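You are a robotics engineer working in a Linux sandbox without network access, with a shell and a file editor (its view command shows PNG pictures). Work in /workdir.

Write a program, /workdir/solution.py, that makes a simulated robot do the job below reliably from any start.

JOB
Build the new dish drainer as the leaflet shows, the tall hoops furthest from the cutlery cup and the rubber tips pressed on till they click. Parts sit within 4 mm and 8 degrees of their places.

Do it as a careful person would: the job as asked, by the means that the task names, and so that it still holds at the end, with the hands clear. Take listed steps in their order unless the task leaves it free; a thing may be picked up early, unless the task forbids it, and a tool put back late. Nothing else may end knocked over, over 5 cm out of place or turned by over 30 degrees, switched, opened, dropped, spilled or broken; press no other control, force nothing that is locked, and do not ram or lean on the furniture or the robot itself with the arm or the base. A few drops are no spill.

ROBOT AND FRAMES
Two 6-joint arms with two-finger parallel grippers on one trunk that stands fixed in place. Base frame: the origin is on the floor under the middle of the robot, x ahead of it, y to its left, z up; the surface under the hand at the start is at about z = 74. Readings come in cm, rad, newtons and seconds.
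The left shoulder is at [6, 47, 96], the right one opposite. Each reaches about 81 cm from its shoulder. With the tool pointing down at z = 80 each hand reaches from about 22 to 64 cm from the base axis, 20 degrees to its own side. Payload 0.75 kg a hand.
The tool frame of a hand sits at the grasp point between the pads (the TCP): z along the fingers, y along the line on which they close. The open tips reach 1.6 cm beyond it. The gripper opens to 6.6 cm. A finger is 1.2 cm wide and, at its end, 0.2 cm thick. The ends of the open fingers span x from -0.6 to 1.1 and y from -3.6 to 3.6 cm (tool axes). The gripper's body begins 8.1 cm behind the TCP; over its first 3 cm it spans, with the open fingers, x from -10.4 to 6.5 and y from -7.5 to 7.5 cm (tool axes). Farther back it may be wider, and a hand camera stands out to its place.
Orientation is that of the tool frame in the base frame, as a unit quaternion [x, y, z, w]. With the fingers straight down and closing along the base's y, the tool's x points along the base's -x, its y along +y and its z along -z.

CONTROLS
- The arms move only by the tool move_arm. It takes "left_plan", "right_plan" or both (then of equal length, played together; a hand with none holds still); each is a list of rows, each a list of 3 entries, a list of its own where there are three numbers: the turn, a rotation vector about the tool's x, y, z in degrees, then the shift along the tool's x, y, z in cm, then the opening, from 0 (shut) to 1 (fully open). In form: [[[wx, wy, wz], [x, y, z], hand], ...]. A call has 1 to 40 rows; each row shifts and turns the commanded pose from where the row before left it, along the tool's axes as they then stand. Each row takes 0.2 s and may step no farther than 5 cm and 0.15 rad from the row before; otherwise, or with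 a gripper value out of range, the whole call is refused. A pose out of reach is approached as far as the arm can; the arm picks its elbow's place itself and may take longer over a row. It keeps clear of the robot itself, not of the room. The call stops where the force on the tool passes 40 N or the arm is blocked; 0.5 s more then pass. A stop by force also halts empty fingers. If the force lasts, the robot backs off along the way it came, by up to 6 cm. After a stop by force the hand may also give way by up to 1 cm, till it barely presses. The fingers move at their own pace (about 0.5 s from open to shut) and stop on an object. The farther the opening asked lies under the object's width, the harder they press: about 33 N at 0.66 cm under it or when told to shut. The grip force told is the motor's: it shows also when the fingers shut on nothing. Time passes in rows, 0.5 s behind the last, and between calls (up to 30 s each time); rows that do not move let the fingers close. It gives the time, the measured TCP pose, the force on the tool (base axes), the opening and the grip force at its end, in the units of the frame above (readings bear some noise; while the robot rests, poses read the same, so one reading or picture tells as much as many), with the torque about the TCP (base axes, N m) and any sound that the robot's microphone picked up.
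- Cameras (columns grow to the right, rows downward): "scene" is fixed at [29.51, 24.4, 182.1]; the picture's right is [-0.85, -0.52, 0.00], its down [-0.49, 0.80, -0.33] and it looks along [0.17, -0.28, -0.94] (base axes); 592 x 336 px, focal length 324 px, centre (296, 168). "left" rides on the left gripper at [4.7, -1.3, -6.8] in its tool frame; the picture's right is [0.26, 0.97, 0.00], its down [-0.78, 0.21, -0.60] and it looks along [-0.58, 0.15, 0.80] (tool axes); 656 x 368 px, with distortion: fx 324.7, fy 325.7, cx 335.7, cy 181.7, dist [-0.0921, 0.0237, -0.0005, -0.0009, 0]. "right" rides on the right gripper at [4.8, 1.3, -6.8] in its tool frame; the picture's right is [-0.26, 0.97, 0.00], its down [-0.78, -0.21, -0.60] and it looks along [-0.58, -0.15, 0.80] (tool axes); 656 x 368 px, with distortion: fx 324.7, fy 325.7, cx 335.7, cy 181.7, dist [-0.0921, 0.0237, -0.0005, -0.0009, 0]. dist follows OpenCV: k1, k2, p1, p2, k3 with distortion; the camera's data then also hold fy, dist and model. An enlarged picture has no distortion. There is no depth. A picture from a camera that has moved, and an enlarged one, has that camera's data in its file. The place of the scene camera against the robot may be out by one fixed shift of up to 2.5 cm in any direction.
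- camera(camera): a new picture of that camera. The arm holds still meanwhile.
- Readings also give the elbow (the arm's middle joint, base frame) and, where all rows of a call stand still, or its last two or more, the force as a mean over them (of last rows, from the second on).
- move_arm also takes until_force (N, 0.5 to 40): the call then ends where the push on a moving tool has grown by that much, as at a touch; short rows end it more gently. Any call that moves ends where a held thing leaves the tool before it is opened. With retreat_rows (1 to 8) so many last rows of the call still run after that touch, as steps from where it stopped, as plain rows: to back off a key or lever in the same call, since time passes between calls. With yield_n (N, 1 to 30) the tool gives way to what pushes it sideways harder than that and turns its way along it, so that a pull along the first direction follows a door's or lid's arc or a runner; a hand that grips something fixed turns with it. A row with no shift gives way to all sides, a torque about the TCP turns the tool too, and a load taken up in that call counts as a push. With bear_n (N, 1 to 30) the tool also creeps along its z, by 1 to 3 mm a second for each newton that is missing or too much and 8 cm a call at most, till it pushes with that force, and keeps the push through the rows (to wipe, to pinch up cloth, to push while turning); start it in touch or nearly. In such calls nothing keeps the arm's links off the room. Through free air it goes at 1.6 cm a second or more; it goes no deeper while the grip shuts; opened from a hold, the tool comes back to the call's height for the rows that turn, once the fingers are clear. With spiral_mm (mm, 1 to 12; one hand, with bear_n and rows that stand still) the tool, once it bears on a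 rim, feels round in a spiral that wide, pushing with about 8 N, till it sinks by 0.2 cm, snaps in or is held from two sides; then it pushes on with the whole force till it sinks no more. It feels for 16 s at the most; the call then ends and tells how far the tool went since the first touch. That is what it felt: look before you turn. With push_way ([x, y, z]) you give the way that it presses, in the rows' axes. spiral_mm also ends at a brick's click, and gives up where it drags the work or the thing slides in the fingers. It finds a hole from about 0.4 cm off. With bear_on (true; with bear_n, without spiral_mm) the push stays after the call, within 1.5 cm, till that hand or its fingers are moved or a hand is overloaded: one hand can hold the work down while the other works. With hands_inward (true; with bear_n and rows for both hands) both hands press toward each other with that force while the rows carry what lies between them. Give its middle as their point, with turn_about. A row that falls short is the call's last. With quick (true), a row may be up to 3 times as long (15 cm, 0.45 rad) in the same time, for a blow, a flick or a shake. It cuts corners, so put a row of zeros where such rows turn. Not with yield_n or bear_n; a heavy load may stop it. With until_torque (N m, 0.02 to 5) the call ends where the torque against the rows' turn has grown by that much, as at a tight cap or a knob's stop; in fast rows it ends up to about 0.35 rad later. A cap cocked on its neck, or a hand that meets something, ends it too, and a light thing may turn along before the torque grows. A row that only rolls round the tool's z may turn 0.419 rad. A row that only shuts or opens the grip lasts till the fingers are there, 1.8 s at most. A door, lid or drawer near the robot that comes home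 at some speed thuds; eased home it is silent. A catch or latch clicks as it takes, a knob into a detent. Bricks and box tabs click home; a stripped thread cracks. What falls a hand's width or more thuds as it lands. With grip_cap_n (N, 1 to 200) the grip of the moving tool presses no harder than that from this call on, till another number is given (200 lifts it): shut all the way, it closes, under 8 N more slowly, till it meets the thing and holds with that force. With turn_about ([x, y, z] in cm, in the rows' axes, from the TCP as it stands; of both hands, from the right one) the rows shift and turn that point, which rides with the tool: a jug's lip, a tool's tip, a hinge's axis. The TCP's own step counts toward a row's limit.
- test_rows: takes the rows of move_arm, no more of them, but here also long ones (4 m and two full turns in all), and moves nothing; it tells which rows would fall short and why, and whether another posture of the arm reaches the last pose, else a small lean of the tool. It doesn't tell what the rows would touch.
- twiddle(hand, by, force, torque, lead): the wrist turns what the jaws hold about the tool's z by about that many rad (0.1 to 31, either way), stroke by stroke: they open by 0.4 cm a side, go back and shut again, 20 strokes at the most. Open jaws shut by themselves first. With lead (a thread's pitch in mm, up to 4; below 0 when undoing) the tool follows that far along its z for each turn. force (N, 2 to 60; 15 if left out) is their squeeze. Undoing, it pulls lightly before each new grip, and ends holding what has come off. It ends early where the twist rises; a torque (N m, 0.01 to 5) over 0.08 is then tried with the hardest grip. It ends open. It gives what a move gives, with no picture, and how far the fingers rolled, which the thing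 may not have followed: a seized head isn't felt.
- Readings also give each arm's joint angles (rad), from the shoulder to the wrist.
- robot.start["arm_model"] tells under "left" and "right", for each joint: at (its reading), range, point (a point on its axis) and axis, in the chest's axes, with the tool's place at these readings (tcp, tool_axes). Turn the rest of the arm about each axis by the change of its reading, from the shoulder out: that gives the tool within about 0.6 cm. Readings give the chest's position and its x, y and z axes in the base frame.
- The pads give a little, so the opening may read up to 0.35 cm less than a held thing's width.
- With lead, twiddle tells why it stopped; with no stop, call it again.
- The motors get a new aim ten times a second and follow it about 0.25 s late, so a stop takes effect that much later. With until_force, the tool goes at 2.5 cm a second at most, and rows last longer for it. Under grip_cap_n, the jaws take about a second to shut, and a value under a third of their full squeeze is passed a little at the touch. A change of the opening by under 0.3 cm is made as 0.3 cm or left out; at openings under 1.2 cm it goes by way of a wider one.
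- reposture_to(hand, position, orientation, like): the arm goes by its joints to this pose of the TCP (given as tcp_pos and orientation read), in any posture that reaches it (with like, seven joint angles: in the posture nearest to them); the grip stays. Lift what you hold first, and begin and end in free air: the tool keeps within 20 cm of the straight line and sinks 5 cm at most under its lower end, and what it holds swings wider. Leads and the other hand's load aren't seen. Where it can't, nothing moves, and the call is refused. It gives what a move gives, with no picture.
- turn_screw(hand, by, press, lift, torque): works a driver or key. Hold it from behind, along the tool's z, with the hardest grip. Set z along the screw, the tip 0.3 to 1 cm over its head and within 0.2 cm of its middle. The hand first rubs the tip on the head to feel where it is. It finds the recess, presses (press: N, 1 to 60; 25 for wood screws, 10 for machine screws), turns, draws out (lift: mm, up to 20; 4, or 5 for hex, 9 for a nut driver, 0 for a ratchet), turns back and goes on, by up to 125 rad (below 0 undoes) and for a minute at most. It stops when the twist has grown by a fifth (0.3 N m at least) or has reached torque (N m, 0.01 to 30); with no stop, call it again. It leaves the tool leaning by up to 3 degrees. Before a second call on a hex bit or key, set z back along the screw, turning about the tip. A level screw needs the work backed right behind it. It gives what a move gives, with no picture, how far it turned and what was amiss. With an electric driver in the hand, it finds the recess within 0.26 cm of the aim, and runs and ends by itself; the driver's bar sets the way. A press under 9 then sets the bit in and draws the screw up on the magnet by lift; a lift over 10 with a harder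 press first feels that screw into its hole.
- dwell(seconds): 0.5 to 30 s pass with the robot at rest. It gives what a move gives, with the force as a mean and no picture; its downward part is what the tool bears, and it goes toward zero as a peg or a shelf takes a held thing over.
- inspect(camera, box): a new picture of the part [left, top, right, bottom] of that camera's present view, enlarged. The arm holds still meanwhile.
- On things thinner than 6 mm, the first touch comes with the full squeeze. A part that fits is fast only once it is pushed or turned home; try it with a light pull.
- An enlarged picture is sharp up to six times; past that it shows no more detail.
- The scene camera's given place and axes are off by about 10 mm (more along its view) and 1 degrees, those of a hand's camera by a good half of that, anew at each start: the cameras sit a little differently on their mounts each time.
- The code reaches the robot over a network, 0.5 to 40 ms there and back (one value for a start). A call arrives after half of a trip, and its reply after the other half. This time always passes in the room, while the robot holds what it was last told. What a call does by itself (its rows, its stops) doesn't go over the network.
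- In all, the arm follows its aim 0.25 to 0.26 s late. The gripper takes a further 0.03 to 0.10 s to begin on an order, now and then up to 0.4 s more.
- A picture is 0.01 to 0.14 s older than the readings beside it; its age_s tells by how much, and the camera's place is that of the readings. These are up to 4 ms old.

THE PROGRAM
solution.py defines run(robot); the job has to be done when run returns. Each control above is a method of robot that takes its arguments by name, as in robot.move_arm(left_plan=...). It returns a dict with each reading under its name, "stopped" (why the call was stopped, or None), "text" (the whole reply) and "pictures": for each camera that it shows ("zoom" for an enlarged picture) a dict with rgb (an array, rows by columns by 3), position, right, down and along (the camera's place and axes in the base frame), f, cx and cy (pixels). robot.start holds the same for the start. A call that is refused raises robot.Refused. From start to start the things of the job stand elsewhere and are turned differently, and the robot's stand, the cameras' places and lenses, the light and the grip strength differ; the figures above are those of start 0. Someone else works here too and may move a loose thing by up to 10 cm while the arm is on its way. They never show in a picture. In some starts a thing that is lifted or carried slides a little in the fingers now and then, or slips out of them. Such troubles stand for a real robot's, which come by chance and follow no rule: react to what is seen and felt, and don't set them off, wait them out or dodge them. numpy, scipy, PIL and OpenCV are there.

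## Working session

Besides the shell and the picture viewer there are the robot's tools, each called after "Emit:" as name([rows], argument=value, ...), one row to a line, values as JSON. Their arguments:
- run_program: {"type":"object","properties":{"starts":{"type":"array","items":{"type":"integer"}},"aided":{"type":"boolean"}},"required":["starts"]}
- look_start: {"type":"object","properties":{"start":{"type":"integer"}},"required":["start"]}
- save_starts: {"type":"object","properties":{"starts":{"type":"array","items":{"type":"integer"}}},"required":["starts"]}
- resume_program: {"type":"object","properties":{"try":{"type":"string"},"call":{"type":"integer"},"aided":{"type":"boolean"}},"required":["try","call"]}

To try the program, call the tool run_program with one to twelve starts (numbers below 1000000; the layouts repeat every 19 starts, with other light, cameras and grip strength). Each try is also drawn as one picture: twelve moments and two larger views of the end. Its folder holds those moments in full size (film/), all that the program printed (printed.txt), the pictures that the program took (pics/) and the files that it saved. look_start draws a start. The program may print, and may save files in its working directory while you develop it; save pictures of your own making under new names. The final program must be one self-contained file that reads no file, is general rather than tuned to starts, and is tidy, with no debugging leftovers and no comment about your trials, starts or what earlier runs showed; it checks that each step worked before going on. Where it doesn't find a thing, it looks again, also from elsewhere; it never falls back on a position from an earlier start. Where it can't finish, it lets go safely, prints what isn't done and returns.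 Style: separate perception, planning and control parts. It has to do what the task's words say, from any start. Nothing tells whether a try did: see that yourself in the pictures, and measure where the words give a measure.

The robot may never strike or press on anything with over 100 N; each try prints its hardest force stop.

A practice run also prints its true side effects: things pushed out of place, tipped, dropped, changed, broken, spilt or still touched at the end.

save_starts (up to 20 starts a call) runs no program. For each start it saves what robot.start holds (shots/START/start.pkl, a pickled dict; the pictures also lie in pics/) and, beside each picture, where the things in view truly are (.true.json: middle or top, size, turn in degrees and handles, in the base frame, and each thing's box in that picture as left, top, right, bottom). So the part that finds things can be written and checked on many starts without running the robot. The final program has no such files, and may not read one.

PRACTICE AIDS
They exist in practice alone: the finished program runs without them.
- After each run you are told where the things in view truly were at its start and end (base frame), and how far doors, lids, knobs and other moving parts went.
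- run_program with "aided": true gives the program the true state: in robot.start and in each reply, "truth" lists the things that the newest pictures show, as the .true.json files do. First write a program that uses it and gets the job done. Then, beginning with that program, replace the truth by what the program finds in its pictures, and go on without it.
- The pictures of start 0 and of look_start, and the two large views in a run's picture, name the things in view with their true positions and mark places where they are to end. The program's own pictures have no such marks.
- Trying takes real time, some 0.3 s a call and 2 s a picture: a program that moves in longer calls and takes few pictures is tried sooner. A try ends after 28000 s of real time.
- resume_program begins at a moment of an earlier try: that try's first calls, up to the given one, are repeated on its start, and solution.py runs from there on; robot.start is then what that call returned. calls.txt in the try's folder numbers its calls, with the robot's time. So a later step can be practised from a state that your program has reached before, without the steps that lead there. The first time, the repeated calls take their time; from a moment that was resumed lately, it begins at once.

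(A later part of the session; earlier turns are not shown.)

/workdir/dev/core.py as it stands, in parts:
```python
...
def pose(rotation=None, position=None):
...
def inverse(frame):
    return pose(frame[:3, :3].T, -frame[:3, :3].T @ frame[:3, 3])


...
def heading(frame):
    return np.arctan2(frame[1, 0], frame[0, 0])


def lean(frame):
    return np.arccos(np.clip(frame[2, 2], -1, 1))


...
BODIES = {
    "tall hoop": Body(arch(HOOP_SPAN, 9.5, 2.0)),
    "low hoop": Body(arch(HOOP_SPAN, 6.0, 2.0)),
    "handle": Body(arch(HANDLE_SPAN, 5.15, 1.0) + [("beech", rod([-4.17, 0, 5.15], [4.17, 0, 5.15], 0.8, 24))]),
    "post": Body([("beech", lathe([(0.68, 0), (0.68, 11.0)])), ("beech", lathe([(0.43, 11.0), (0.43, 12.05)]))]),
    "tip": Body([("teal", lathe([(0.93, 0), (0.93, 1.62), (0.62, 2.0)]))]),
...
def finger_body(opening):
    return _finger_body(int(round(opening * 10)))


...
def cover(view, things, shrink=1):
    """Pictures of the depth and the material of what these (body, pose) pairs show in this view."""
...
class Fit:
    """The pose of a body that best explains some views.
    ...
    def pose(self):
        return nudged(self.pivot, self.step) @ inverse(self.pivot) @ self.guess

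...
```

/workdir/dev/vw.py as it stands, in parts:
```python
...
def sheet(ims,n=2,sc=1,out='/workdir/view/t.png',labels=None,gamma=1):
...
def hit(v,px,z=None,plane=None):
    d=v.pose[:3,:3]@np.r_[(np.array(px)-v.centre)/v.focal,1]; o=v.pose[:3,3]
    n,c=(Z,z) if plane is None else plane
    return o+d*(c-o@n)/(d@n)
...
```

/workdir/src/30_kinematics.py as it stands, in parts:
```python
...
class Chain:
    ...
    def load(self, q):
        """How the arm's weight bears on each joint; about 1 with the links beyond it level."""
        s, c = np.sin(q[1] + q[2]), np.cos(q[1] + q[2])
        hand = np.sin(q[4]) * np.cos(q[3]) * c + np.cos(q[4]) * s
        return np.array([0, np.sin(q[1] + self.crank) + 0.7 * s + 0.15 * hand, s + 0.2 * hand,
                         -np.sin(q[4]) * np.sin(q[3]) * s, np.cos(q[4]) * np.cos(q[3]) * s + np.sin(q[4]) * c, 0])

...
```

```bash
cd /workdir && cat src/44_fit.py src/50_world.py src/70_arm.py dev/h.py dev/vw.py solution.py build.py tile.py
```

```text
# ======================================================================================
# Perception: fitting a body's outline to pictures
# ======================================================================================
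def hulls(view, body, frame):
    """For each piece: its corners on the outline, as points and as pixels."""
    points = apply(frame, body.corners)
    pixels = view.project(points).astype(np.float32)
    for span in body.spans:
        order = cv2.convexHull(pixels[span], returnPoints=False)[:, 0] + span.start
        yield points[order], pixels[order]


def cover(view, things, shrink=1):
    """Pictures of the depth and the material of what these (body, pose) pairs show in this view."""
    shapes = []
    for body, frame in things:
        local = apply(inverse(view.pose) @ frame, body.corners)
        if local[:, 2].max() < 1:
            continue
        pixels = view.project(np.c_[local[:, :2], np.maximum(local[:, 2], 0.5)], np.eye(4))
        if np.all(pixels.max(axis=0) > 0) and np.all(pixels.min(axis=0) < view.size):
            pixels = (pixels / shrink).round().astype(np.int32)
            shapes += [(local[span, 2].mean(), MATERIALS.index(material), pixels[span])
                       for span, material in zip(body.spans, body.materials) if local[span, 2].max() > 1]
    image = np.full((*(view.size[::-1] // shrink + 1), 2), (1e3, -1), np.float32)
    for depth, material, pixels in sorted(shapes, key=lambda shape: -shape[0]):
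        cv2.fillConvexPoly(image, cv2.convexHull(pixels), (float(depth), material))
    return image


def lookup(image, pixels):
    column, row = np.clip(np.moveaxis(pixels, -1, 0).round().astype(int), 0,
                          np.reshape(image.shape[1::-1], (2,) + (1,) * (pixels.ndim - 1)) - 1)
    return image[row, column]


class Outline:
    """The visible outline of a body in one view, with the picture's edges across it."""

    STEP, SPACING = 0.025, 0.3

    def __init__(self, view, others, body, frame, floor, reach):
        self.view = view
        points, normals, kinds, mask = [], [], [], np.zeros(view.size[::-1], np.uint8)
        for material, (corners, pixels) in zip(body.materials, hulls(view, body, frame)):
            cv2.fillConvexPoly(mask, (pixels * 16).astype(np.int32), 1, shift=4)
            corners, sides = np.vstack([corners, corners[:1]]), np.roll(pixels, -1, axis=0) - pixels
            way = np.r_[0, np.cumsum(np.linalg.norm(np.diff(corners, axis=0), axis=1))]
            at = np.arange(self.SPACING / 2, way[-1], self.SPACING)
            side = np.searchsorted(way, at) - 1
            points.append(np.column_stack([np.interp(at, way, column) for column in corners.T]))
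            normals.append(unit(sides[side] @ [[0, -1], [1, 0]]))
            kinds += [MATERIALS.index(material)] * len(at)
        points, normals, kinds = np.vstack(points), np.vstack(normals), np.array(kinds)
        pixels = view.project(points)
        depth = np.maximum((points - view.pose[:3, 3]) @ view.pose[:3, 2], 1)
        across = normals * (view.focal[0] / depth)[:, None]
        keep = view.inside(pixels, 2) & (points[:, 2] > floor) & (depth > 3)
        keep &= lookup(mask, pixels + normals * 1.5 + across * 0.05) == 0
        for offset in (-0.15, 0.0, 0.15, 0.3):
            near, material = lookup(others, pixels + across * offset).T
            keep &= (near > depth + 0.5) & (material != kinds) & (material != MATERIALS.index("robot"))
        self.points, self.normals, self.across = points[keep], normals[keep], across[keep]
        self.pixels, kinds = pixels[keep], kinds[keep]
        self.offsets = np.arange(-round(reach / self.STEP), round(reach / self.STEP) + 1) * self.STEP
        self.tones = np.zeros((len(kinds), len(self.offsets)), np.float32)
        for kind in set(kinds):
            lines = self.pixels[kinds == kind, None] + self.across[kinds == kind, None] * self.offsets[:, None]
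            self.tones[kinds == kind] = sample(view.tone(MATERIALS[kind]), lines)

    def slopes(self, pivot):
        """How far each outline point moves outward as the body turns and shifts in the axes of pivot."""
        rays = self.view.pose[:3, :2] @ self.normals.T
        sight = unit(self.points - self.view.pose[:3, 3])
        along = self.view.pose[:3, 2]
        outward = (rays.T - along * (np.sum(rays.T * sight, axis=1) / (sight @ along))[:, None]) @ pivot[:3, :3]
        return np.c_[np.cross(apply(inverse(pivot), self.points), outward), outward]


def edge_strength(tones, width):
    """From 0 to 1: how clearly the tone falls outward over this many steps."""
    fall = -ndimage.gaussian_filter1d(tones, width, axis=1, order=1, mode="nearest") * width * 2.5
    return np.tanh(np.maximum(fall, 0))


class Fit:
    """The pose of a body that best explains some views.

    It is sought around guess; spread tells how far it may be turned and shifted in the axes of pivot.
    Others holds a cover for each view. Nothing below floor is looked at.
    """

    def __init__(self, views, others, body, guess, pivot, spread, floor=-np.inf):
        self.views, self.others, self.body, self.floor = views, others, body, floor
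        self.pivot, self.spread, self.guess = pivot, np.asarray(spread, float), guess
        self.step, self.covariance = np.zeros(6), np.diag(self.spread ** 2)
        self.count, self.quality = 0, 0.0
        if self._search() and self._refine(0.2) and self._refine(0.1):
            self._refine(0.06)

    @property
    def pose(self):
        return nudged(self.pivot, self.step) @ inverse(self.pivot) @ self.guess

    def doubt(self, points):
        """The greatest level standard deviation of these points of the body."""
        arms = apply(inverse(self.pivot) @ self.pose, points)
        slopes = [self.pivot[:2, :3] @ np.c_[np.cross(np.eye(3), arm).T, np.eye(3)] for arm in arms]
        return max(np.sqrt(np.linalg.eigvalsh(slope @ self.covariance @ slope.T)[-1]) for slope in slopes)

    def _measure(self, reach):
        outlines = [Outline(view, others, self.body, self.pose, self.floor, reach)
                    for view, others in zip(self.views, self.others)]
        self.outlines, self.count = outlines, sum(len(outline.points) for outline in outlines)
        pivot = shifted(self.pivot, self.pivot[:3, :3] @ self.step[3:])
        return np.vstack([outline.tones for outline in outlines]), np.vstack([o.slopes(pivot) for o in outlines])

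    def _search(self):
        """Tries many poses, closer and closer round the best."""
        size = np.linalg.norm(apply(inverse(self.pivot) @ self.guess, self.body.corners), axis=1).max()
        reach = min(0.4 + 2.5 * (self.spread[:3].max() * size + self.spread[3:].max()), 3.5)
        tones, slopes = self._measure(reach)
        if self.count < 12:
            return False
        chosen = np.unique(np.linspace(0, self.count - 1, 220).astype(int))
        tones, slopes = tones[chosen], (slopes[chosen] * self.spread / Outline.STEP).astype(np.float32)
        random, last = np.random.default_rng(0), tones.shape[1] - 1
        tries = random.normal(size=(2000, 6)) * random.uniform(0.2, 1.3, (2000, 1))
        for width in (8, 6, 4, 3, 2):
            strength = edge_strength(tones, width)
            places = np.clip((tries.astype(np.float32) @ slopes.T + (last + 1) / 2).astype(np.int32), 0, last)
            score = strength[np.arange(len(chosen)), places].mean(axis=1) - 0.004 * np.sum(tries ** 2, axis=1)
            best = tries[np.argsort(-score)[:25]]
            stride = np.linalg.cholesky(np.linalg.inv(slopes.T @ slopes / len(slopes) / width ** 2 + np.eye(6)))
            tries = np.vstack([best, np.repeat(best, 28, axis=0) + random.normal(size=(700, 6)) @ stride.T * 0.45])
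        self.step = best[0] * self.spread
        return True

    def _refine(self, window):
        """Moves the outline onto the nearest edges within this distance."""
        tones, slopes = self._measure(window + 0.3)
        if self.count < 12:
            return False
        offsets = self.outlines[0].offsets
        fall = -ndimage.gaussian_filter1d(tones, 1.6, axis=1, order=1, mode="nearest") * 4
        peak = np.argmax(np.tanh(fall) * np.exp(-0.5 * (offsets / window) ** 2), axis=1)
        edges = offsets[peak]
        for _ in range(3):
            share = np.maximum(fall, 1e-6) ** 2 * np.exp(-0.5 * ((offsets - edges[:, None]) / 0.06) ** 2)
            edges = share @ offsets / share.sum(axis=1)
        strength = np.tanh(np.maximum(fall[np.arange(self.count), peak], 0) * 2)
        rows, change = np.c_[slopes, np.ones(self.count)], np.zeros(7)
        prior = np.diag(1 / np.r_[self.spread, 0.04] ** 2)
        for scale in (window, window / 2, 0.04, 0.04):
            weight = (strength / (1 + ((edges - rows @ change) / scale) ** 2)) ** 2 / 0.08 ** 2
            covariance = np.linalg.inv(rows.T * weight @ rows + prior)
            change = covariance @ (rows.T * weight @ edges - prior @ np.r_[self.step, 0])
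        self.step = np.r_[rotation_vector(rotation(change[:3]) @ rotation(self.step[:3])), self.step[3:] + change[3:6]]
        self.covariance, self.misses = covariance[:6, :6], edges - rows @ change
        self.matched = (abs(self.misses) < 0.08) & (strength > 0.45)
        self.quality = self.matched.mean()
        return True
# ======================================================================================
# Planning: what is where, and free ways through it
# ======================================================================================
class Part:
    """One part of the kit: lying loose, held by an arm, or put in its place."""

    def __init__(self, kind, frame):
        self.kind, self.body = kind, BODIES[kind]
        self.holder, self.placed = None, False
        self.relative = frame

    @property
    def pose(self):
        return self.relative if self.holder is None else self.holder.tool @ self.relative

    def set(self, frame):
        self.relative = frame if self.holder is None else inverse(self.holder.tool) @ frame

    def pass_to(self, holder):
        frame = self.pose
        self.holder = holder
        self.set(frame)


class World:
    def __init__(self, arms, calibration):
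        self.arms, self.calibration = arms, calibration
        self.parts = []
        self.unknown = []

    @property
    def deck(self):
        return self.calibration.deck

    @property
    def table(self):
        return self.calibration.table

    def held_by(self, arm):
        return next((part for part in self.parts if part.holder is arm), None)

    def things(self, without=()):
        """The (body, pose) pairs of the parts and the deck's fittings."""
        parts = [(part.body, part.pose) for part in self.parts if part not in without]
        return parts + [(DECK, self.deck)] * bool(self.calibration.stays)

    def sight_blockers(self, arm, q, without=()):
        """All that shows in this arm's camera when it stands at readings q."""
        other = self.arms[OTHER[arm.hand]]
        return (self.things(without) + [(finger_body(arm.opening), arm.chain.tool(q))]
                + arm_things(other.hand, other.chain, other.q, other.opening))


class Space:
    """What one arm, and the part that it may carry, has to keep clear of."""

    # Room to be left in addition by the three links, the palm, the fingers and a carried part.
    EXTRA = (1.0, 1.0, 0.8, 0.6, 0.0, 0.0)

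    def __init__(self, world, arm, without=(), other=True, carried=None):
        self.arm, self.carried, self.floor = arm, carried, world.table + TRAY_FLOOR
        things = world.things([*without, world.held_by(arm)])
        if other:
            other = world.arms[OTHER[arm.hand]]
            things += arm_things(other.hand, other.chain, other.q, other.opening)
        self.clouds = [apply(frame, body.cloud) for body, frame in things]
        self.lows = np.array([cloud.min(axis=0) for cloud in self.clouds]).reshape(-1, 3)
        self.highs = np.array([cloud.max(axis=0) for cloud in self.clouds]).reshape(-1, 3)
        solids = [(PLATFORM, np.eye(4)), *world.unknown]
        if world.calibration.stays:
            solids += [(DECK_PLATE, world.deck), (LEAFLET, world.deck)]
        self.solids = [(body, inverse(frame)) for body, frame in solids]

    def clearance(self, q, opening, enough=2.5):
        things = arm_things(self.arm.hand, self.arm.chain, q, opening)
        if self.carried is not None:
            things.append((self.carried[0], things[-1][1] @ self.carried[1]))
        placed = [apply(frame, body.corners) for body, frame in things]
        ends = np.vstack(placed[2:])
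        least = min(enough, ends[:, 2].min() - self.floor,
                    *(body.distances(apply(back, ends)).min() for body, back in self.solids))
        if things[1][0].distances(apply(inverse(things[1][1]), placed[3])).min() < 1.0:
            return -1.0
        for (body, frame), corners, extra in zip(things, placed, self.EXTRA):
            near = np.all((self.lows < corners.max(axis=0) + least + extra)
                          & (self.highs > corners.min(axis=0) - least - extra), axis=1)
            if least > 0 and near.any():
                points = np.vstack([self.clouds[k] for k in np.nonzero(near)[0]])
                least = body.clearance(frame, points, least + extra) - extra
        return least

    def passable(self, start, end, opening, need):
        count = int(np.sum(abs(end - start) * [60, 60, 50, 25, 30, 13]) / 3.5) + 1
        shares = sorted(np.arange(1, count + 1) / count, key=lambda share: abs(share - 0.5))
        return all(self.clearance(start + (end - start) * share, opening, need + 0.01) >= need for share in shares)

    def route(self, start, end, opening):
        """Joint waypoints from start to end that keep clear, or None."""
        need = 0.85 * min(self.clearance(start, opening), self.clearance(end, opening)) - 0.05
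        if self.passable(start, end, opening, need):
            return [end]
        random = np.random.default_rng(0)
        for attempt in range(240):
            size = 0.15 + attempt / 300
            ways = [q + size * ([0, -1, 0, 0, 0, 0] + random.normal(size=6) * [0.4, 0.3, 0.6, 0.2, 0.5, 0.2] * (attempt > 0))
                    for q in ([start, end] if attempt % 3 < 2 else [start + (end - start) * random.uniform()])]
            if all(self.arm.chain.room(q) > 0.05 and self.clearance(q, opening) >= need for q in ways):
                if all(self.passable(a, b, opening, need) for a, b in zip([start, *ways], [*ways, end])):
                    return [*ways, end]
        return None
# ======================================================================================
# Control: one arm
# ======================================================================================
FULL_OPENING = 6.6


class Arm:
    """Drives one arm by its joints, making up for their sag and friction."""

    SAG = np.array([0, 0.015, 0.010, 0.011, 0.007, 0])
    FRICTION = np.array([0.0045, 0.001, 0.0072, 0.0028, 0.0016, 0.0055])
    LOADED_FRICTION = np.array([0, 0.0095, 0, 0, 0, 0])

    def __init__(self, robot, hand):
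        self.robot, self.hand = robot, hand
        self.chain = Chain(hand, robot.start)
        self.camera = HandCamera(robot, hand, self.chain)
        self.read(robot.start)
        self.trim, self.way = np.zeros(6), np.zeros(6)
        self.aim = self._aim_for(self.q)
        self.jaws = 1.0
        self.in_step = False

    def read(self, reply):
        self.reply = reply
        self.q = joint_reading(reply, self.hand, self.chain)
        self.opening = reply[self.hand + "_opening"]

    @property
    def tool(self):
        return self.chain.tool(self.q)

    def _aim_for(self, q):
        """The command that brings the joints to q, each coming the way it last went."""
        load = self.chain.load(q)
        return q - self.SAG * load + self.way * (self.FRICTION + self.LOADED_FRICTION * abs(load)) + self.trim

    def _rows(self, aim, pace):
        """Rows that take the command to these joint angles."""
        count = 1
        while True:
            poses = [self.chain.forward(self.aim + (aim - self.aim) * k / count) for k in range(count + 1)]
            steps = [inverse(a) @ b for a, b in zip(poses, poses[1:])]
            worst = max(np.max(np.divide(gap(np.eye(4), step), (4.8, 0.145))) for step in steps) / pace
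            if worst <= 1:
                self.aim = aim
                return [[np.degrees(rotation_vector(step[:3, :3])).tolist(), step[:3, 3].tolist(), self.jaws]
                        for step in steps]
            count = max(count + 1, int(count * worst))

    def _play(self, rows, **options):
        """Tells whether all rows were played."""
        for first in range(0, len(rows), 40):
            self.read(self.robot.move_arm(**{self.hand + "_plan": rows[first:first + 40]}, **options))
            if self.reply["stopped"]:
                self.way[:] = 0
                self.aim, self.in_step = self._aim_for(self.q), False
                return False
        return True

    def _still(self, count):
        return [[[0, 0, 0], [0, 0, 0], self.jaws]] * count

    def synchronise(self):
        """Makes the robot's command the same as the one kept here. Needs free air."""
        tool = self.chain.forward(self.aim)
        self.read(self.robot.reposture_to(hand=self.hand, position=tool[:3, 3].tolist(),
                                          orientation=Rotation.from_matrix(tool[:3, :3]).as_quat().tolist(),
                                          like=np.insert(self.aim, 2, 0).tolist()))
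        self.in_step = True

    def follow(self, path, pace=1.0, pause=0, learn=0.0, **options):
        """Goes through these joint readings, with pause rows of rest at each. Tells whether it got through."""
        rows, last = [], self.q
        for q in path:
            self.way = np.clip((q - last) / 0.0015, -1, 1)
            rows += self._rows(self._aim_for(q), pace) + self._still(pause)
            last = q
        if not self._play(rows, **options):
            return False
        self.trim = np.clip(self.trim + learn * (last - self.q), -0.02, 0.02)
        return True

    def readings_for(self, tool):
        return self.chain.exact(tool, self.q)

    def glide(self, tool, speed=6.0, learn=0.0, **options):
        """Goes to this pose along a straight line."""
        start, path = self.tool, [self.q]
        count = int(max(np.divide(gap(start, tool), (1.0, 0.08)))) + 1
        for k in range(1, count + 1):
            path.append(self.chain.exact(between(start, tool, k / count), path[-1]))
        return self.follow(path[1:], speed / 24, learn=learn, **options)

    def miss(self, tool, points):
        """By how much these points of the tool would have to move for it to be at this pose."""
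        return apply(tool, points) - apply(self.tool, points)

    def settle(self, tool, points, tolerance, weights=(1, 1, 0.4), tries=6):
        """Brings these points of the tool within tolerance of their places. Gives the miss that is left."""
        for _ in range(tries):
            if np.linalg.norm(self.miss(tool, points) * weights, axis=1).max() < tolerance:
                break
            self.follow([self.readings_for(tool)], learn=0.5)
        return np.linalg.norm(self.miss(tool, points) * weights, axis=1).max()

    def set_jaws(self, opening, **options):
        """Opens or shuts the jaws to this width."""
        self.jaws = float(np.clip(opening / FULL_OPENING, 0, 1))
        return self._play(self._still(1), **options)
import sys,pickle,time
from core import *
np.set_printoptions(precision=2,suppress=True,linewidth=200)
DOWN=axes(-Z,Y)
class Rig:
    def __init__(s,robot,state=None):
        s.robot=robot; s.arms={h:Arm(robot,h) for h in HANDS}
        s.cal=Calibration({h:a.camera for h,a in s.arms.items()}); s.items=[]; s.moves=[]; s.world=World(s.arms,s.cal)
        for a in s.arms.values(): a.synchronise()
    def go(s,h,T,**kw):
        A=s.arms[h]; q=A.chain.reach(T); assert q is not None,(h,T); q=A.chain.exact(T,q); q0=A.q
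        A.follow([q],pause=1,**kw); s.moves.append((h,q0,A.aim.copy(),A.q)); return A
    def park(s,h): s.go(h,pose(DOWN,[28,-32*SIDE[h],108]))
    def calibrate(s,c,n=9):
        rng=np.random.default_rng(1)
        for h in HANDS: s.park(h)
        for h in HANDS:
            A=s.arms[h]
            while s.cal.count(h)<n:
                tg=np.array(c)+[rng.uniform(-6,3),rng.uniform(-8,8),1.5]; a=rng.uniform(-np.pi,np.pi)
                T=A.camera.aimed(tg,rng.uniform(22,34),bearing(rng.uniform(-1.5,1.5)+SIDE[h]*.8,rng.uniform(0,1)),np.array([np.cos(a),np.sin(a),.01]))
                q=A.chain.reach(T,.1)
                if q is None or T[2,3]<91 or T[0,3]>c[0]+5 or apply(T,[-10,0,-8])[2]<93 or q[2]<.6: continue
                s.go(h,T); print('cal',h,s.cal.add(A.camera.whole(),c))
            s.park(h)
        print(s.cal.stays,s.cal.table,[np.degrees(a.chain.error[:6]) for a in s.arms.values()])
    def look(s,h,tg,dist,az,tilt,size,tag,floor=88):
        A=s.arms[h]; best=None
        for a in np.arange(-3.1,3.1,.2):
            T=A.camera.aimed(np.array(tg,float),dist,bearing(az,tilt),np.array([np.cos(a),np.sin(a),.3])); q=A.chain.reach(T,.05)
            if q is None: continue
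            low=apply(T,[[0,3.6,1.6],[0,-3.6,1.6],[-10.4,0,-8],[6.5,7.5,-8],[6.5,-7.5,-8],[-10.4,4,-14],[-10.4,-4,-14]])[:,2].min()
            if low>floor and (best is None or low>best[0]): best=(low,T)
        if best is None: print('cannot',tag,az,tilt); return
        s.go(h,best[1]); s.shot(h,tg,size,tag)
    def shot(s,h,tg,size,tag):
        A=s.arms[h]
        v=A.camera.whole() if size is None else A.camera.zoom(np.array(tg)+np.array(list(itertools.product((-1,1),repeat=3)))*np.array(size)/2,A.q)
        s.items.append(dict(view=v,tag=tag,q={k:a.q for k,a in s.arms.items()},opening={k:a.opening for k,a in s.arms.items()})); return v
    def save(s):
        for it in s.items: s.arms[it['view'].hand].camera.place(it['view']); it['view'].gray=None; it['view'].tones={}
        pickle.dump(dict(items=s.items,chains={h:a.chain for h,a in s.arms.items()},mounts={h:a.camera.mount for h,a in s.arms.items()},deck=s.cal.deck,moves=s.moves),open('data.pkl','wb'))
import sys,pickle; sys.path.insert(0,'/workdir/dev')
from core import *
np.set_printoptions(precision=2,suppress=True,linewidth=200)
def load(run):
    d=pickle.load(open(f'/workdir/runs/{run}/data.pkl','rb'))
    for it in d['items']: it['view'].gray=it['view'].rgb.astype(np.float32).mean(2)
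    return d
def sheet(ims,n=2,sc=1,out='/workdir/view/t.png',labels=None,gamma=1):
    o=[]
    for k,im in enumerate(ims):
        im=np.ascontiguousarray(im[:,:,::-1]) if im.ndim==3 else cv2.cvtColor(im.astype(np.uint8),cv2.COLOR_GRAY2BGR)
        if gamma!=1: im=(255*(im/255.)**gamma).astype(np.uint8)
        if sc!=1: im=cv2.resize(im,None,fx=sc,fy=sc,interpolation=cv2.INTER_AREA if sc<1 else cv2.INTER_CUBIC)
        cv2.putText(im,str(labels[k] if labels else k),(3,14),0,.5,(0,255,255),1); o.append(im)
    h=max(i.shape[0] for i in o); w=max(i.shape[1] for i in o)
    o=[cv2.copyMakeBorder(i,0,h-i.shape[0],0,w-i.shape[1],0) for i in o]
    while len(o)%n: o.append(np.zeros_like(o[0]))
    cv2.imwrite(out,np.vstack([np.hstack(o[j:j+n]) for j in range(0,len(o),n)]))
def ortho(v,F,a,b,step=.02,grid=1):
    """resample the x-y plane of frame F; x right, y up; ticks each grid cm"""
    xs,ys=np.meshgrid(np.arange(a[0],a[1],step),np.arange(b[1],b[0],-step))
    im=sample(v.rgb,v.project(apply(F,np.stack([xs,ys,0*xs],-1)))).copy()
    for x in np.arange(np.ceil(a[0]/grid)*grid,a[1],grid):
        c=int(round((x-a[0])/step)); cv2.putText(im,'%g'%x,(c-6,im.shape[0]-4),0,.35,(255,0,0),1)
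        for y in np.arange(np.ceil(b[0]/grid)*grid,b[1],grid):
            r=int(round((b[1]-y)/step)); cv2.drawMarker(im,(c,r),(255,0,0),0,3)
    for y in np.arange(np.ceil(b[0]/grid)*grid,b[1],grid): cv2.putText(im,'%g'%y,(1,int((b[1]-y)/step)+3),0,.35,(255,0,0),1)
    return im
def hit(v,px,z=None,plane=None):
    d=v.pose[:3,:3]@np.r_[(np.array(px)-v.centre)/v.focal,1]; o=v.pose[:3,3]
    n,c=(Z,z) if plane is None else plane
    return o+d*(c-o@n)/(d@n)
def draw(f,gamma=1):
    ims=[]; k=0
    for o in f.outlines:
        im=o.view.rgb.copy()
        for p in o.pixels:
            ok=f.matched[k] if hasattr(f,'matched') and k<len(f.matched) else 0
            cv2.circle(im,tuple(int(round(a)) for a in p),1,(0,255,0) if ok else (255,0,0),-1); k+=1
        ims.append(im)
    return ims
import sys; sys.path.insert(0,'/workdir/dev')
from h import *
def run(robot):
    sys.stdout=open('log.txt','w',buffering=1)
    R=Rig(robot); R.calibrate([41,-3,75.5]); D=R.cal.deck; W=R.world; L=R.arms['left']; O=R.arms['right']
    r=np.radians
    try:
        part=Part('tall hoop',pose(rot_z(.008),[34.86,31.42,74.4])); W.parts.append(part)
        G=part.pose@pose(DOWN,[0,0,9.5+.3])
        L.set_jaws(2.0); R.go('left',shifted(G,[0,0,8])); L.glide(shifted(G,[0,0,2.5])); print('settle',L.settle(shifted(G,[0,0,2.5]),[[0,0,0]],.08))
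        L.glide(G,3); print('at',L.miss(G,[[0,0,0]]),L.settle(G,[[0,0,0]],.1))
        L.set_jaws(0); print('closed',L.opening,L.reply['left_gripper_force'],L.miss(G,[[0,0,0]])); part.pass_to(L)
        L.glide(shifted(L.tool,[0,0,8])); print(L.opening)
        feet=np.array([[4.5,0,0],[-4.5,0,0]])
        seat=D@pose(rot_z(np.pi/2),[-12.5,-4,3.0])
        def observe():
            vs=[];oth=[]
            for az,tilt in((60,55),(115,55)):
                R.look('right',apply(part.pose,[0,0,4]),24,r(az),r(tilt),[11,2,11],'hover',82); v=R.items[-1]['view']; vs.append(v); oth.append(cover(v,W.sight_blockers(O,O.q,[part])))
            f=Fit(vs,oth,part.body,part.pose,L.tool,[.06,.06,.03,.3,.1,.3]); print('fit',f.step[:3]*57.3,f.step[3:],f.count,round(f.quality,2),round(f.doubt(feet),3),(apply(f.pose,feet)-apply(part.pose,feet)).ravel()); part.set(f.pose)
        def tool_at(h,d=(0,0)): return shifted(seat,[d[0],d[1],h])@inverse(part.relative)
        R.go('left',tool_at(7),pace=.6); L.glide(tool_at(1.5)); observe()
        keys=apply(part.relative,feet)
        def fz(): return L.reply['left_contact_force']
        for d in((0,0),(0,0),(.15,0),(0,.15),(-.25,0),(0,-.25),(.35,0),(0,.35)):
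            L.glide(tool_at(.5,d),3); e=L.settle(tool_at(.3,d),keys,.05); print('try',d,'settled',round(e,3),L.reply['clock'])
            for h in(-.3,-1.0,-1.9):
                L.glide(tool_at(h,d),3); print('   ',h,'feet',(apply(inverse(seat)@part.pose,feet)-feet).ravel(),fz(),L.reply['stopped'],L.opening)
            R.shot('right',apply(seat,[0,0,3]),[11,2,11],'in')
            L.glide(tool_at(1.5),4); observe()
        L.glide(tool_at(.5),3); L.settle(tool_at(.3),keys,.05); L.glide(tool_at(-1.9),3); L.set_jaws(2); part.pass_to(None); L.glide(shifted(L.tool,[0,0,6])); 
        R.park('left'); observe(); print('final',inverse(D)@part.pose)
        # is the deck loose?
        O.set_jaws(0); T=D@pose(axes(-Z,Y),[11,-4.5,2.0+1.7]); R.go('right',shifted(T,[0,0,8])); O.glide(T); O.settle(T,[[0,0,0]],.1)
        for k in range(6):
            O.glide(shifted(T,[4.5+.7*k,0,0]),3); print('push',O.tool[:3,3]-T[:3,3],O.reply['right_contact_force'])
        O.glide(shifted(T,[3,0,0])); O.glide(shifted(T,[3,0,8]))
    finally: R.save()
import glob, sys
parts=[open(f).read().strip('\n') for f in sorted(glob.glob('/workdir/src/*.py'))]
src='\n\n\n'.join(parts)+'\n'
open('/workdir/dev/core.py','w').write(src)
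if len(sys.argv)>1:
    src+='\n\n'+'\n'.join(open(f).read() for f in sys.argv[1:])
open('/workdir/solution.py','w').write(src)
import sys, cv2, numpy as np
# usage: tile.py out ncols scale files...
out=sys.argv[1]; n=int(sys.argv[2]); sc=float(sys.argv[3]); fs=sys.argv[4:]
ims=[]
for f in fs:
    im=cv2.imread(f)
    if sc!=1: im=cv2.resize(im,None,fx=sc,fy=sc,interpolation=cv2.INTER_AREA if sc<1 else cv2.INTER_CUBIC)
    cv2.putText(im,f.split('/')[-1][:-4],(3,14),0,0.5,(0,255,255),1)
    ims.append(im)
h=max(i.shape[0] for i in ims); w=max(i.shape[1] for i in ims)
ims=[cv2.copyMakeBorder(i,0,h-i.shape[0],0,w-i.shape[1],0) for i in ims]
while len(ims)%n: ims.append(np.zeros_like(ims[0]))
cv2.imwrite(out,np.vstack([np.hstack(ims[j:j+n]) for j in range(0,len(ims),n)]))
```

View /workdir/start0/pics/000_scene.png

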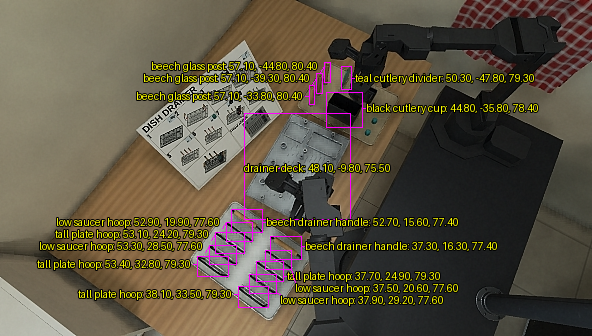

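```bash
cd /workdir && ls shots/0 shots/0/pics; python3 - <<'E'
import json,glob
for n in range(19):
    t={}
    for f in glob.glob(f'shots/{n}/pics/*.true.json')+glob.glob(f'shots/{n}/*.true.json'):
        d=json.load(open(f))
        d=d if isinstance(d,list) else d.get('things',d)
        for o in d: t[(o['name'],tuple(round(x) for x in o['centre']))]=o
    by={}
    for (nm,c),o in t.items(): by.setdefault(nm,[]).append(c[:2])
    dk=[o for o in t.values() if 'deck' in o['name']]
    print(n,[(o['centre'][:2],o['yaw']) for o in dk], {k.split()[-1] if 'hoop' not in k else k.split()[0]:sorted(v) for k,v in by.items() if 'deck' not in k and 'hoop' not in k})
E
ls runs; ls view | head -50
```

```text
shots/0:
pics
start.pkl

shots/0/pics:
000_left.json
000_left.png
000_left.true.json
000_right.json
000_right.png
000_right.true.json
000_scene.json
000_scene.png
000_scene.true.json
0 [([48.1, -9.8], -87.0)] {'handle': [(37, 16), (53, 16)], 'post': [(57, -45), (57, -39), (57, -34)], 'cup': [(45, -36)], 'divider': [(50, -48)]}
1 [([56.7, 0.9], -87.0)] {'handle': [(46, 27), (61, 26)], 'post': [(65, -36), (65, -30), (65, -24)], 'cup': [(52, -26)], 'divider': [(58, -38)]}
2 [([43.0, 6.1], -86.0)] {'handle': [(32, 31), (47, 30)], 'post': [(50, -30), (50, -24), (50, -19)], 'cup': [(38, -21)], 'divider': [(43, -33)]}
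3 [([43.8, -4.6], -95.0)] {'handle': [(31, 22), (47, 22)], 'post': [(52, -40), (52, -34), (52, -29)], 'cup': [(40, -31)], 'divider': [(45, -43)]}
4 [([47.7, 0.1], -93.0)] {'handle': [(36, 28), (51, 28)], 'post': [(57, -35), (57, -29), (57, -24)], 'cup': [(45, -26)], 'divider': [(50, -38)]}
5 [([40.9, -3.0], -91.0)] {'handle': [(35, 23), (50, 23)], 'post': [(52, -40), (52, -34), (52, -29)], 'cup': [(40, -30)], 'divider': [(45, -43)]}
6 [([53.8, 0.2], -87.0)] {'handle': [(43, 24), (58, 26)], 'post': [(62, -35), (62, -29), (62, -24)], 'cup': [(50, -26)], 'divider': [(55, -38)]}
7 [([52.5, 5.2], -91.0)] {'handle': [(41, 32), (56, 33)], 'post': [(62, -30), (62, -24), (63, -19)], 'cup': [(50, -21)], 'divider': [(56, -33)]}
8 [([48.2, -3.5], -91.0)] {'handle': [(36, 21), (51, 21)], 'post': [(58, -33), (58, -27), (59, -38)], 'cup': [(46, -30)], 'dish': [(43, -43)]}
9 [([53.5, -14.5], -87.0)] {'handle': [(44, 12), (59, 11)], 'post': [(62, -50), (62, -44), (62, -39)], 'cup': [(50, -41)], 'divider': [(55, -53)]}
10 [([41.9, -4.9], -92.0)] {'handle': [(34, 23), (49, 22)], 'post': [(52, -34), (52, -29)], 'cup': [(40, -31)], 'divider': [(45, -43)], 'dish': [(36, -43)]}
11 [([52.3, 0.6], -87.0)] {'handle': [(40, 24), (56, 24)], 'post': [(61, -34), (61, -29), (61, -24)], 'cup': [(48, -26)], 'divider': [(54, -38)]}
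12 [([47.0, -4.0], -91.0)] {'handle': [(35, 24), (50, 22)], 'post': [(58, -41), (59, -35), (59, -30)], 'cup': [(47, -31)], 'divider': [(51, -43)]}
13 [([48.4, 1.8], -89.0)] {'handle': [(37, 27), (53, 27)], 'post': [(56, -35), (57, -29), (57, -24)], 'cup': [(45, -25)], 'divider': [(49, -37)]}
14 [([53.6, -3.8], -83.0)] {'handle': [(45, 21), (60, 21)], 'post': [(62, -40), (62, -34), (62, -29)], 'cup': [(50, -31)], 'divider': [(55, -43)]}
15 [([56.6, 1.1], -91.0)] {'handle': [(46, 24), (62, 25)], 'post': [(68, -36), (68, -31), (69, -25)], 'cup': [(57, -26)], 'divider': [(61, -38)]}
16 [([52.2, -9.1], -96.0)] {'handle': [(43, 15), (59, 15)], 'post': [(64, -46), (64, -40), (64, -35)], 'cup': [(52, -36)], 'divider': [(57, -49)]}
17 [([41.4, -8.7], -93.0)] {'handle': [(32, 19), (47, 17)], 'post': [(52, -44), (52, -38), (52, -33)], 'cup': [(39, -35)], 'dish': [(37, -48)]}
18 [([42.6, 0.8], -84.0)] {'handle': [(33, 25), (49, 25)], 'post': [(52, -35), (52, -29), (52, -24)], 'cup': [(40, -26)], 'divider': [(45, -38)]}
002_start1
003_start1
004_start1
005_start5
006_start3
006_start5
007_start5
008_start5
009_start5
010_start5
011_start5
012_start5
013_start5
a.png
m0.png
m18.png
m9.png
t.png
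u.png
```

```bash
cd /workdir && python3 - <<'E'
import sys; sys.path.insert(0,'dev')
from vw import *
d=load('012_start5')
print([(k,it['tag'],it['view'].hand) for k,it in enumerate(d['items'])])
import pickle
s=pickle.load(open('shots/0/start.pkl','rb'))
print(s['arm_model']['left']['range'])
print(s['text'][:1500])
E
```

```text
[(0, 'handle', 'left'), (1, 'handle', 'left'), (2, 'tall', 'left'), (3, 'tall', 'left'), (4, 'tall', 'left'), (5, 'tray', 'left'), (6, 'handle', 'right'), (7, 'handle', 'right'), (8, 'handle', 'right'), (9, 'cupframe', 'right'), (10, 'dishframe', 'right'), (11, 'cupframe', 'right'), (12, 'dishframe', 'right'), (13, 'cupframe', 'right'), (14, 'dishframe', 'right'), (15, 'cupframe', 'right'), (16, 'dishframe', 'right'), (17, 'postsocket', 'right'), (18, 'postsocket', 'right'), (19, 'socket', 'right'), (20, 'socket', 'right'), (21, 'tray2', 'right'), (22, 'cup', 'right'), (23, 'divider', 'right'), (24, 'dish', 'right'), (25, 'tips', 'right'), (26, 'cup', 'right'), (27, 'divider', 'right'), (28, 'dish', 'right'), (29, 'tips', 'right'), (30, 'cup', 'right'), (31, 'divider', 'right'), (32, 'dish', 'right'), (33, 'tips', 'right'), (34, 'cup', 'right'), (35, 'divider', 'right'), (36, 'tips', 'right'), (37, 'post', 'right'), (38, 'post', 'right'), (39, 'post', 'right'), (40, 'handa', 'left'), (41, 'handa', 'left'), (42, 'handa', 'left'), (43, 'handa', 'left'), (44, 'handb', 'left'), (45, 'handb', 'left'), (46, 'handb', 'left'), (47, 'handb', 'left')]
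[[-3.05433, 3.05433], [-1.81514, 1.22173], [0.0, 0.0], [0.03491, 3.10669], [-3.05433, 3.05433], [-1.8326, 2.19911], [-3.05433, 3.05433]]
clock: 0.0
left_tcp_pos: [34.64, 6.84, 101.24]
left_orientation: [0.003, 1.0, 0.01, -0.007]
left_contact_force: [0.3, -0.3, 0.6]
left_torque: [0.05, 0.01, 0.02]
left_opening: 6.59
left_gripper_force: 0.0
left_joint angles: [0.951, 0.51, 0.0, 0.997, 0.0, 1.66, 0.946]
left_elbow: [17.51, 30.79, 119.31]
right_tcp_pos: [39.35, -29.36, 104.19]
right_orientation: [-0.002, 1.0, -0.005, -0.009]
right_contact_force: [0.0, -0.2, 0.6]
right_torque: [0.03, -0.05, 0.0]
right_opening: 6.59
right_gripper_force: 0.0
right_joint angles: [0.487, 0.073, 0.0, 1.541, 0.0, 1.546, 0.483]
right_elbow: [13.19, -43.21, 125.5]
chest position: [-0.01, -0.01, 96.0]
chest axes: [[1.0, 0.0, 0.0], [0.0, 1.0, 0.0], [0.0, 0.0, 1.0]]
```

```bash
cd /workdir && python3 - <<'E'
import sys; sys.path.insert(0,'dev')
from vw import *
d=load('012_start5')
it=d['items']
ks=[5,21,9,10,22,24,23,25,40,44]
sheet([it[k]['view'].rgb for k in ks],2,0.85,labels=[it[k]['tag'] for k in ks])
E
ls start0/pics; ls runs/013_start5 runs/013_start5/film
```

```text
000_left.json
000_left.png
000_right.json
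000_right.png
000_scene.json
000_scene.png
runs/013_start5:
calls.txt
data.pkl
film
film.png
log.txt
pics
printed.txt
solution.py

runs/013_start5/film:
00_0s.png
01_16s.png
02_34s.png
03_53s.png
04_76s.png
05_97s.png
06_122s.png
07_146s.png
08_174s.png
09_205s.png
10_242s.png
11_281s.png
```

View /workdir/view/t.png

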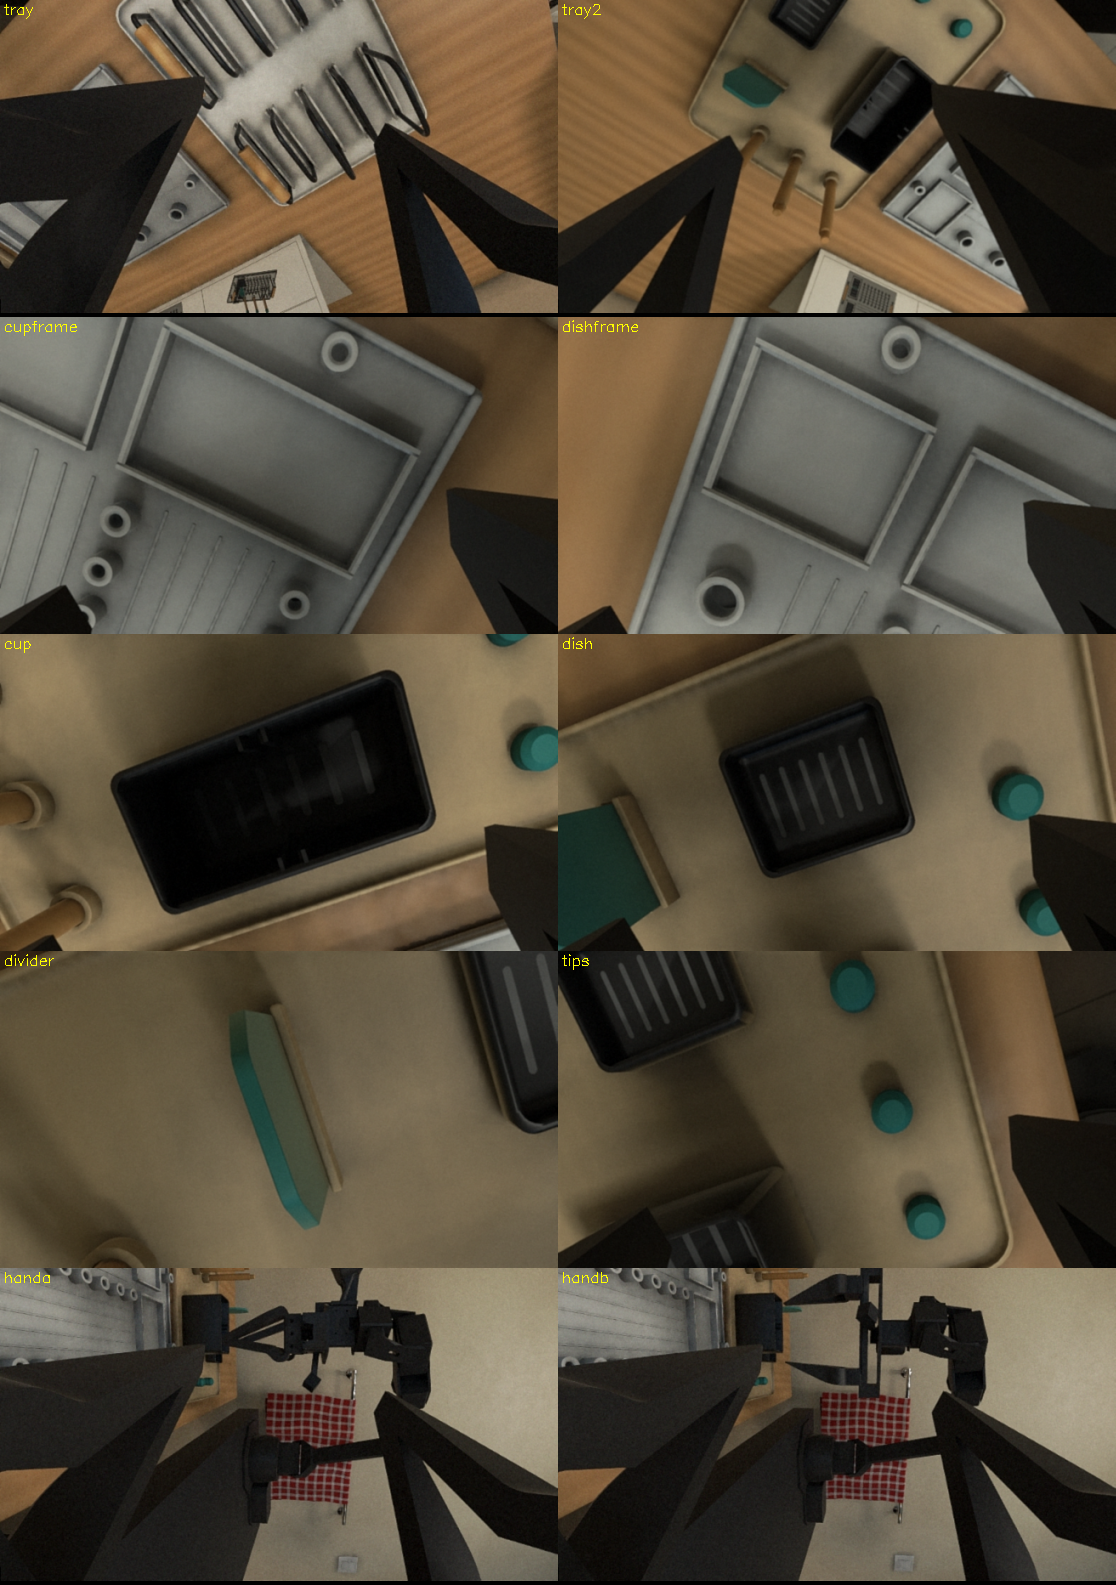

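```bash
cd /workdir && python3 - <<'E'
import sys; sys.path.insert(0,'dev')
from vw import *
d=load('012_start5')
it=d['items']
print(d['deck'])
v=it[25]['view']
for px in [(347,42),(392,190),(434,313)]: print(hit(v,px,76.4))
def fit(kind,ks,guess,spread=(.02,.02,.2,.5,.5,.1)):
    vs=[it[k]['view'] for k in ks]
    oth=[cover(v,[(finger_body(6.6),v.pose@inverse(d['mounts'][v.hand]))]) for v in vs]
    f=Fit(vs,oth,BODIES[kind],guess,guess,spread,floor=74.45); print(kind,f.pose[:3,3],np.degrees(heading(f.pose)),np.degrees(lean(f.pose)),f.quality,f.count); return f
for px in [(347,42),(392,190),(434,313)]:
    p=hit(v,px,76.4); fit('tip',[25,29,33,36],pose(None,[p[0],p[1],74.4]))
fit('cup',[22,26,30,34],pose(None,[40,-30.4,74.4]))
p=hit(it[24]['view'],(304,180),76.9); fit('dish',[24,28,32],pose(None,[p[0],p[1],74.4]))
fit('divider',[23,27,31,35],pose(None,[45,-43,74.4]))
sheet([it[k]['view'].rgb for k in (26,28,30,32,34,35)],2,.8,gamma=.6)
E
cat shots/5/pics/000_scene.true.json | python3 -c "
import json,sys
d=json.load(sys.stdin)
for o in (d if isinstance(d,list) else d['things']): print(o['name'],o['centre'],o['size'],o['yaw'])"
```

```text
[[-0.02  1.    0.   41.16]
 [-1.   -0.02  0.   -2.89]
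 [ 0.    0.    1.   73.99]
 [ 0.    0.    0.    1.  ]]
[ 28.22 -38.61  76.4 ]
[ 28.52 -33.29  76.4 ]
[ 28.63 -28.08  76.4 ]
drainer deck [40.9, -3.0, 75.5] [35.0, 24.0, 3.0] -91.0
tall plate hoop [50.0, 40.0, 79.3] [0.6, 9.8, 9.9] -90.0
tall plate hoop [34.7, 31.3, 79.3] [0.6, 9.8, 9.9] -90.0
tall plate hoop [50.1, 31.4, 79.3] [0.6, 9.8, 9.9] -90.0
tall plate hoop [34.6, 39.9, 79.3] [0.6, 9.8, 9.9] -90.0
low saucer hoop [50.0, 35.7, 77.6] [0.6, 9.8, 6.4] -90.0
low saucer hoop [34.7, 27.0, 77.6] [0.6, 9.8, 6.4] -90.0
low saucer hoop [50.1, 27.1, 77.6] [0.6, 9.8, 6.4] -90.0
low saucer hoop [34.6, 35.6, 77.6] [0.6, 9.8, 6.4] -90.0
beech drainer handle [50.1, 22.8, 77.4] [1.6, 11.8, 6.0] -90.0
beech drainer handle [34.7, 22.7, 77.4] [1.6, 11.8, 6.0] -90.0
beech glass post [52.2, -28.9, 80.4] [1.4, 1.4, 12.1] -93.0
beech glass post [51.9, -34.4, 80.4] [1.4, 1.4, 12.1] -93.0
beech glass post [51.7, -39.9, 80.4] [1.4, 1.4, 12.1] -93.0
black cutlery cup [39.8, -30.3, 78.4] [5.6, 11.0, 8.0] -93.0
teal cutlery divider [44.7, -42.6, 79.3] [4.9, 0.4, 9.8] -93.0Traceback (most recent call last):
  File "<stdin>", line 13, in <module>
  File "<stdin>", line 11, in fit
  File "/workdir/dev/core.py", line 795, in __init__
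    if self._search() and self._refine(0.2) and self._refine(0.1):
       ~~~~~~~~~~~~^^
  File "/workdir/dev/core.py", line 819, in _search
    tones, slopes = self._measure(reach)
                    ~~~~~~~~~~~~~^^^^^^^
  File "/workdir/dev/core.py", line 809, in _measure
    outlines = [Outline(view, others, self.body, self.pose, self.floor, reach)
                ~~~~~~~^^^^^^^^^^^^^^^^^^^^^^^^^^^^^^^^^^^^^^^^^^^^^^^^^^^^^^^
  File "/workdir/dev/core.py", line 766, in __init__
    self.tones[kinds == kind] = sample(view.tone(MATERIALS[kind]), lines)
                                       ~~~~~~~~~^^^^^^^^^^^^^^^^^
  File "/workdir/dev/core.py", line 398, in tone
    if material not in self.tones:
                       ^^^^^^^^^^
AttributeError: 'View' object has no attribute 'tones'. Did you mean: 'tone'?
```

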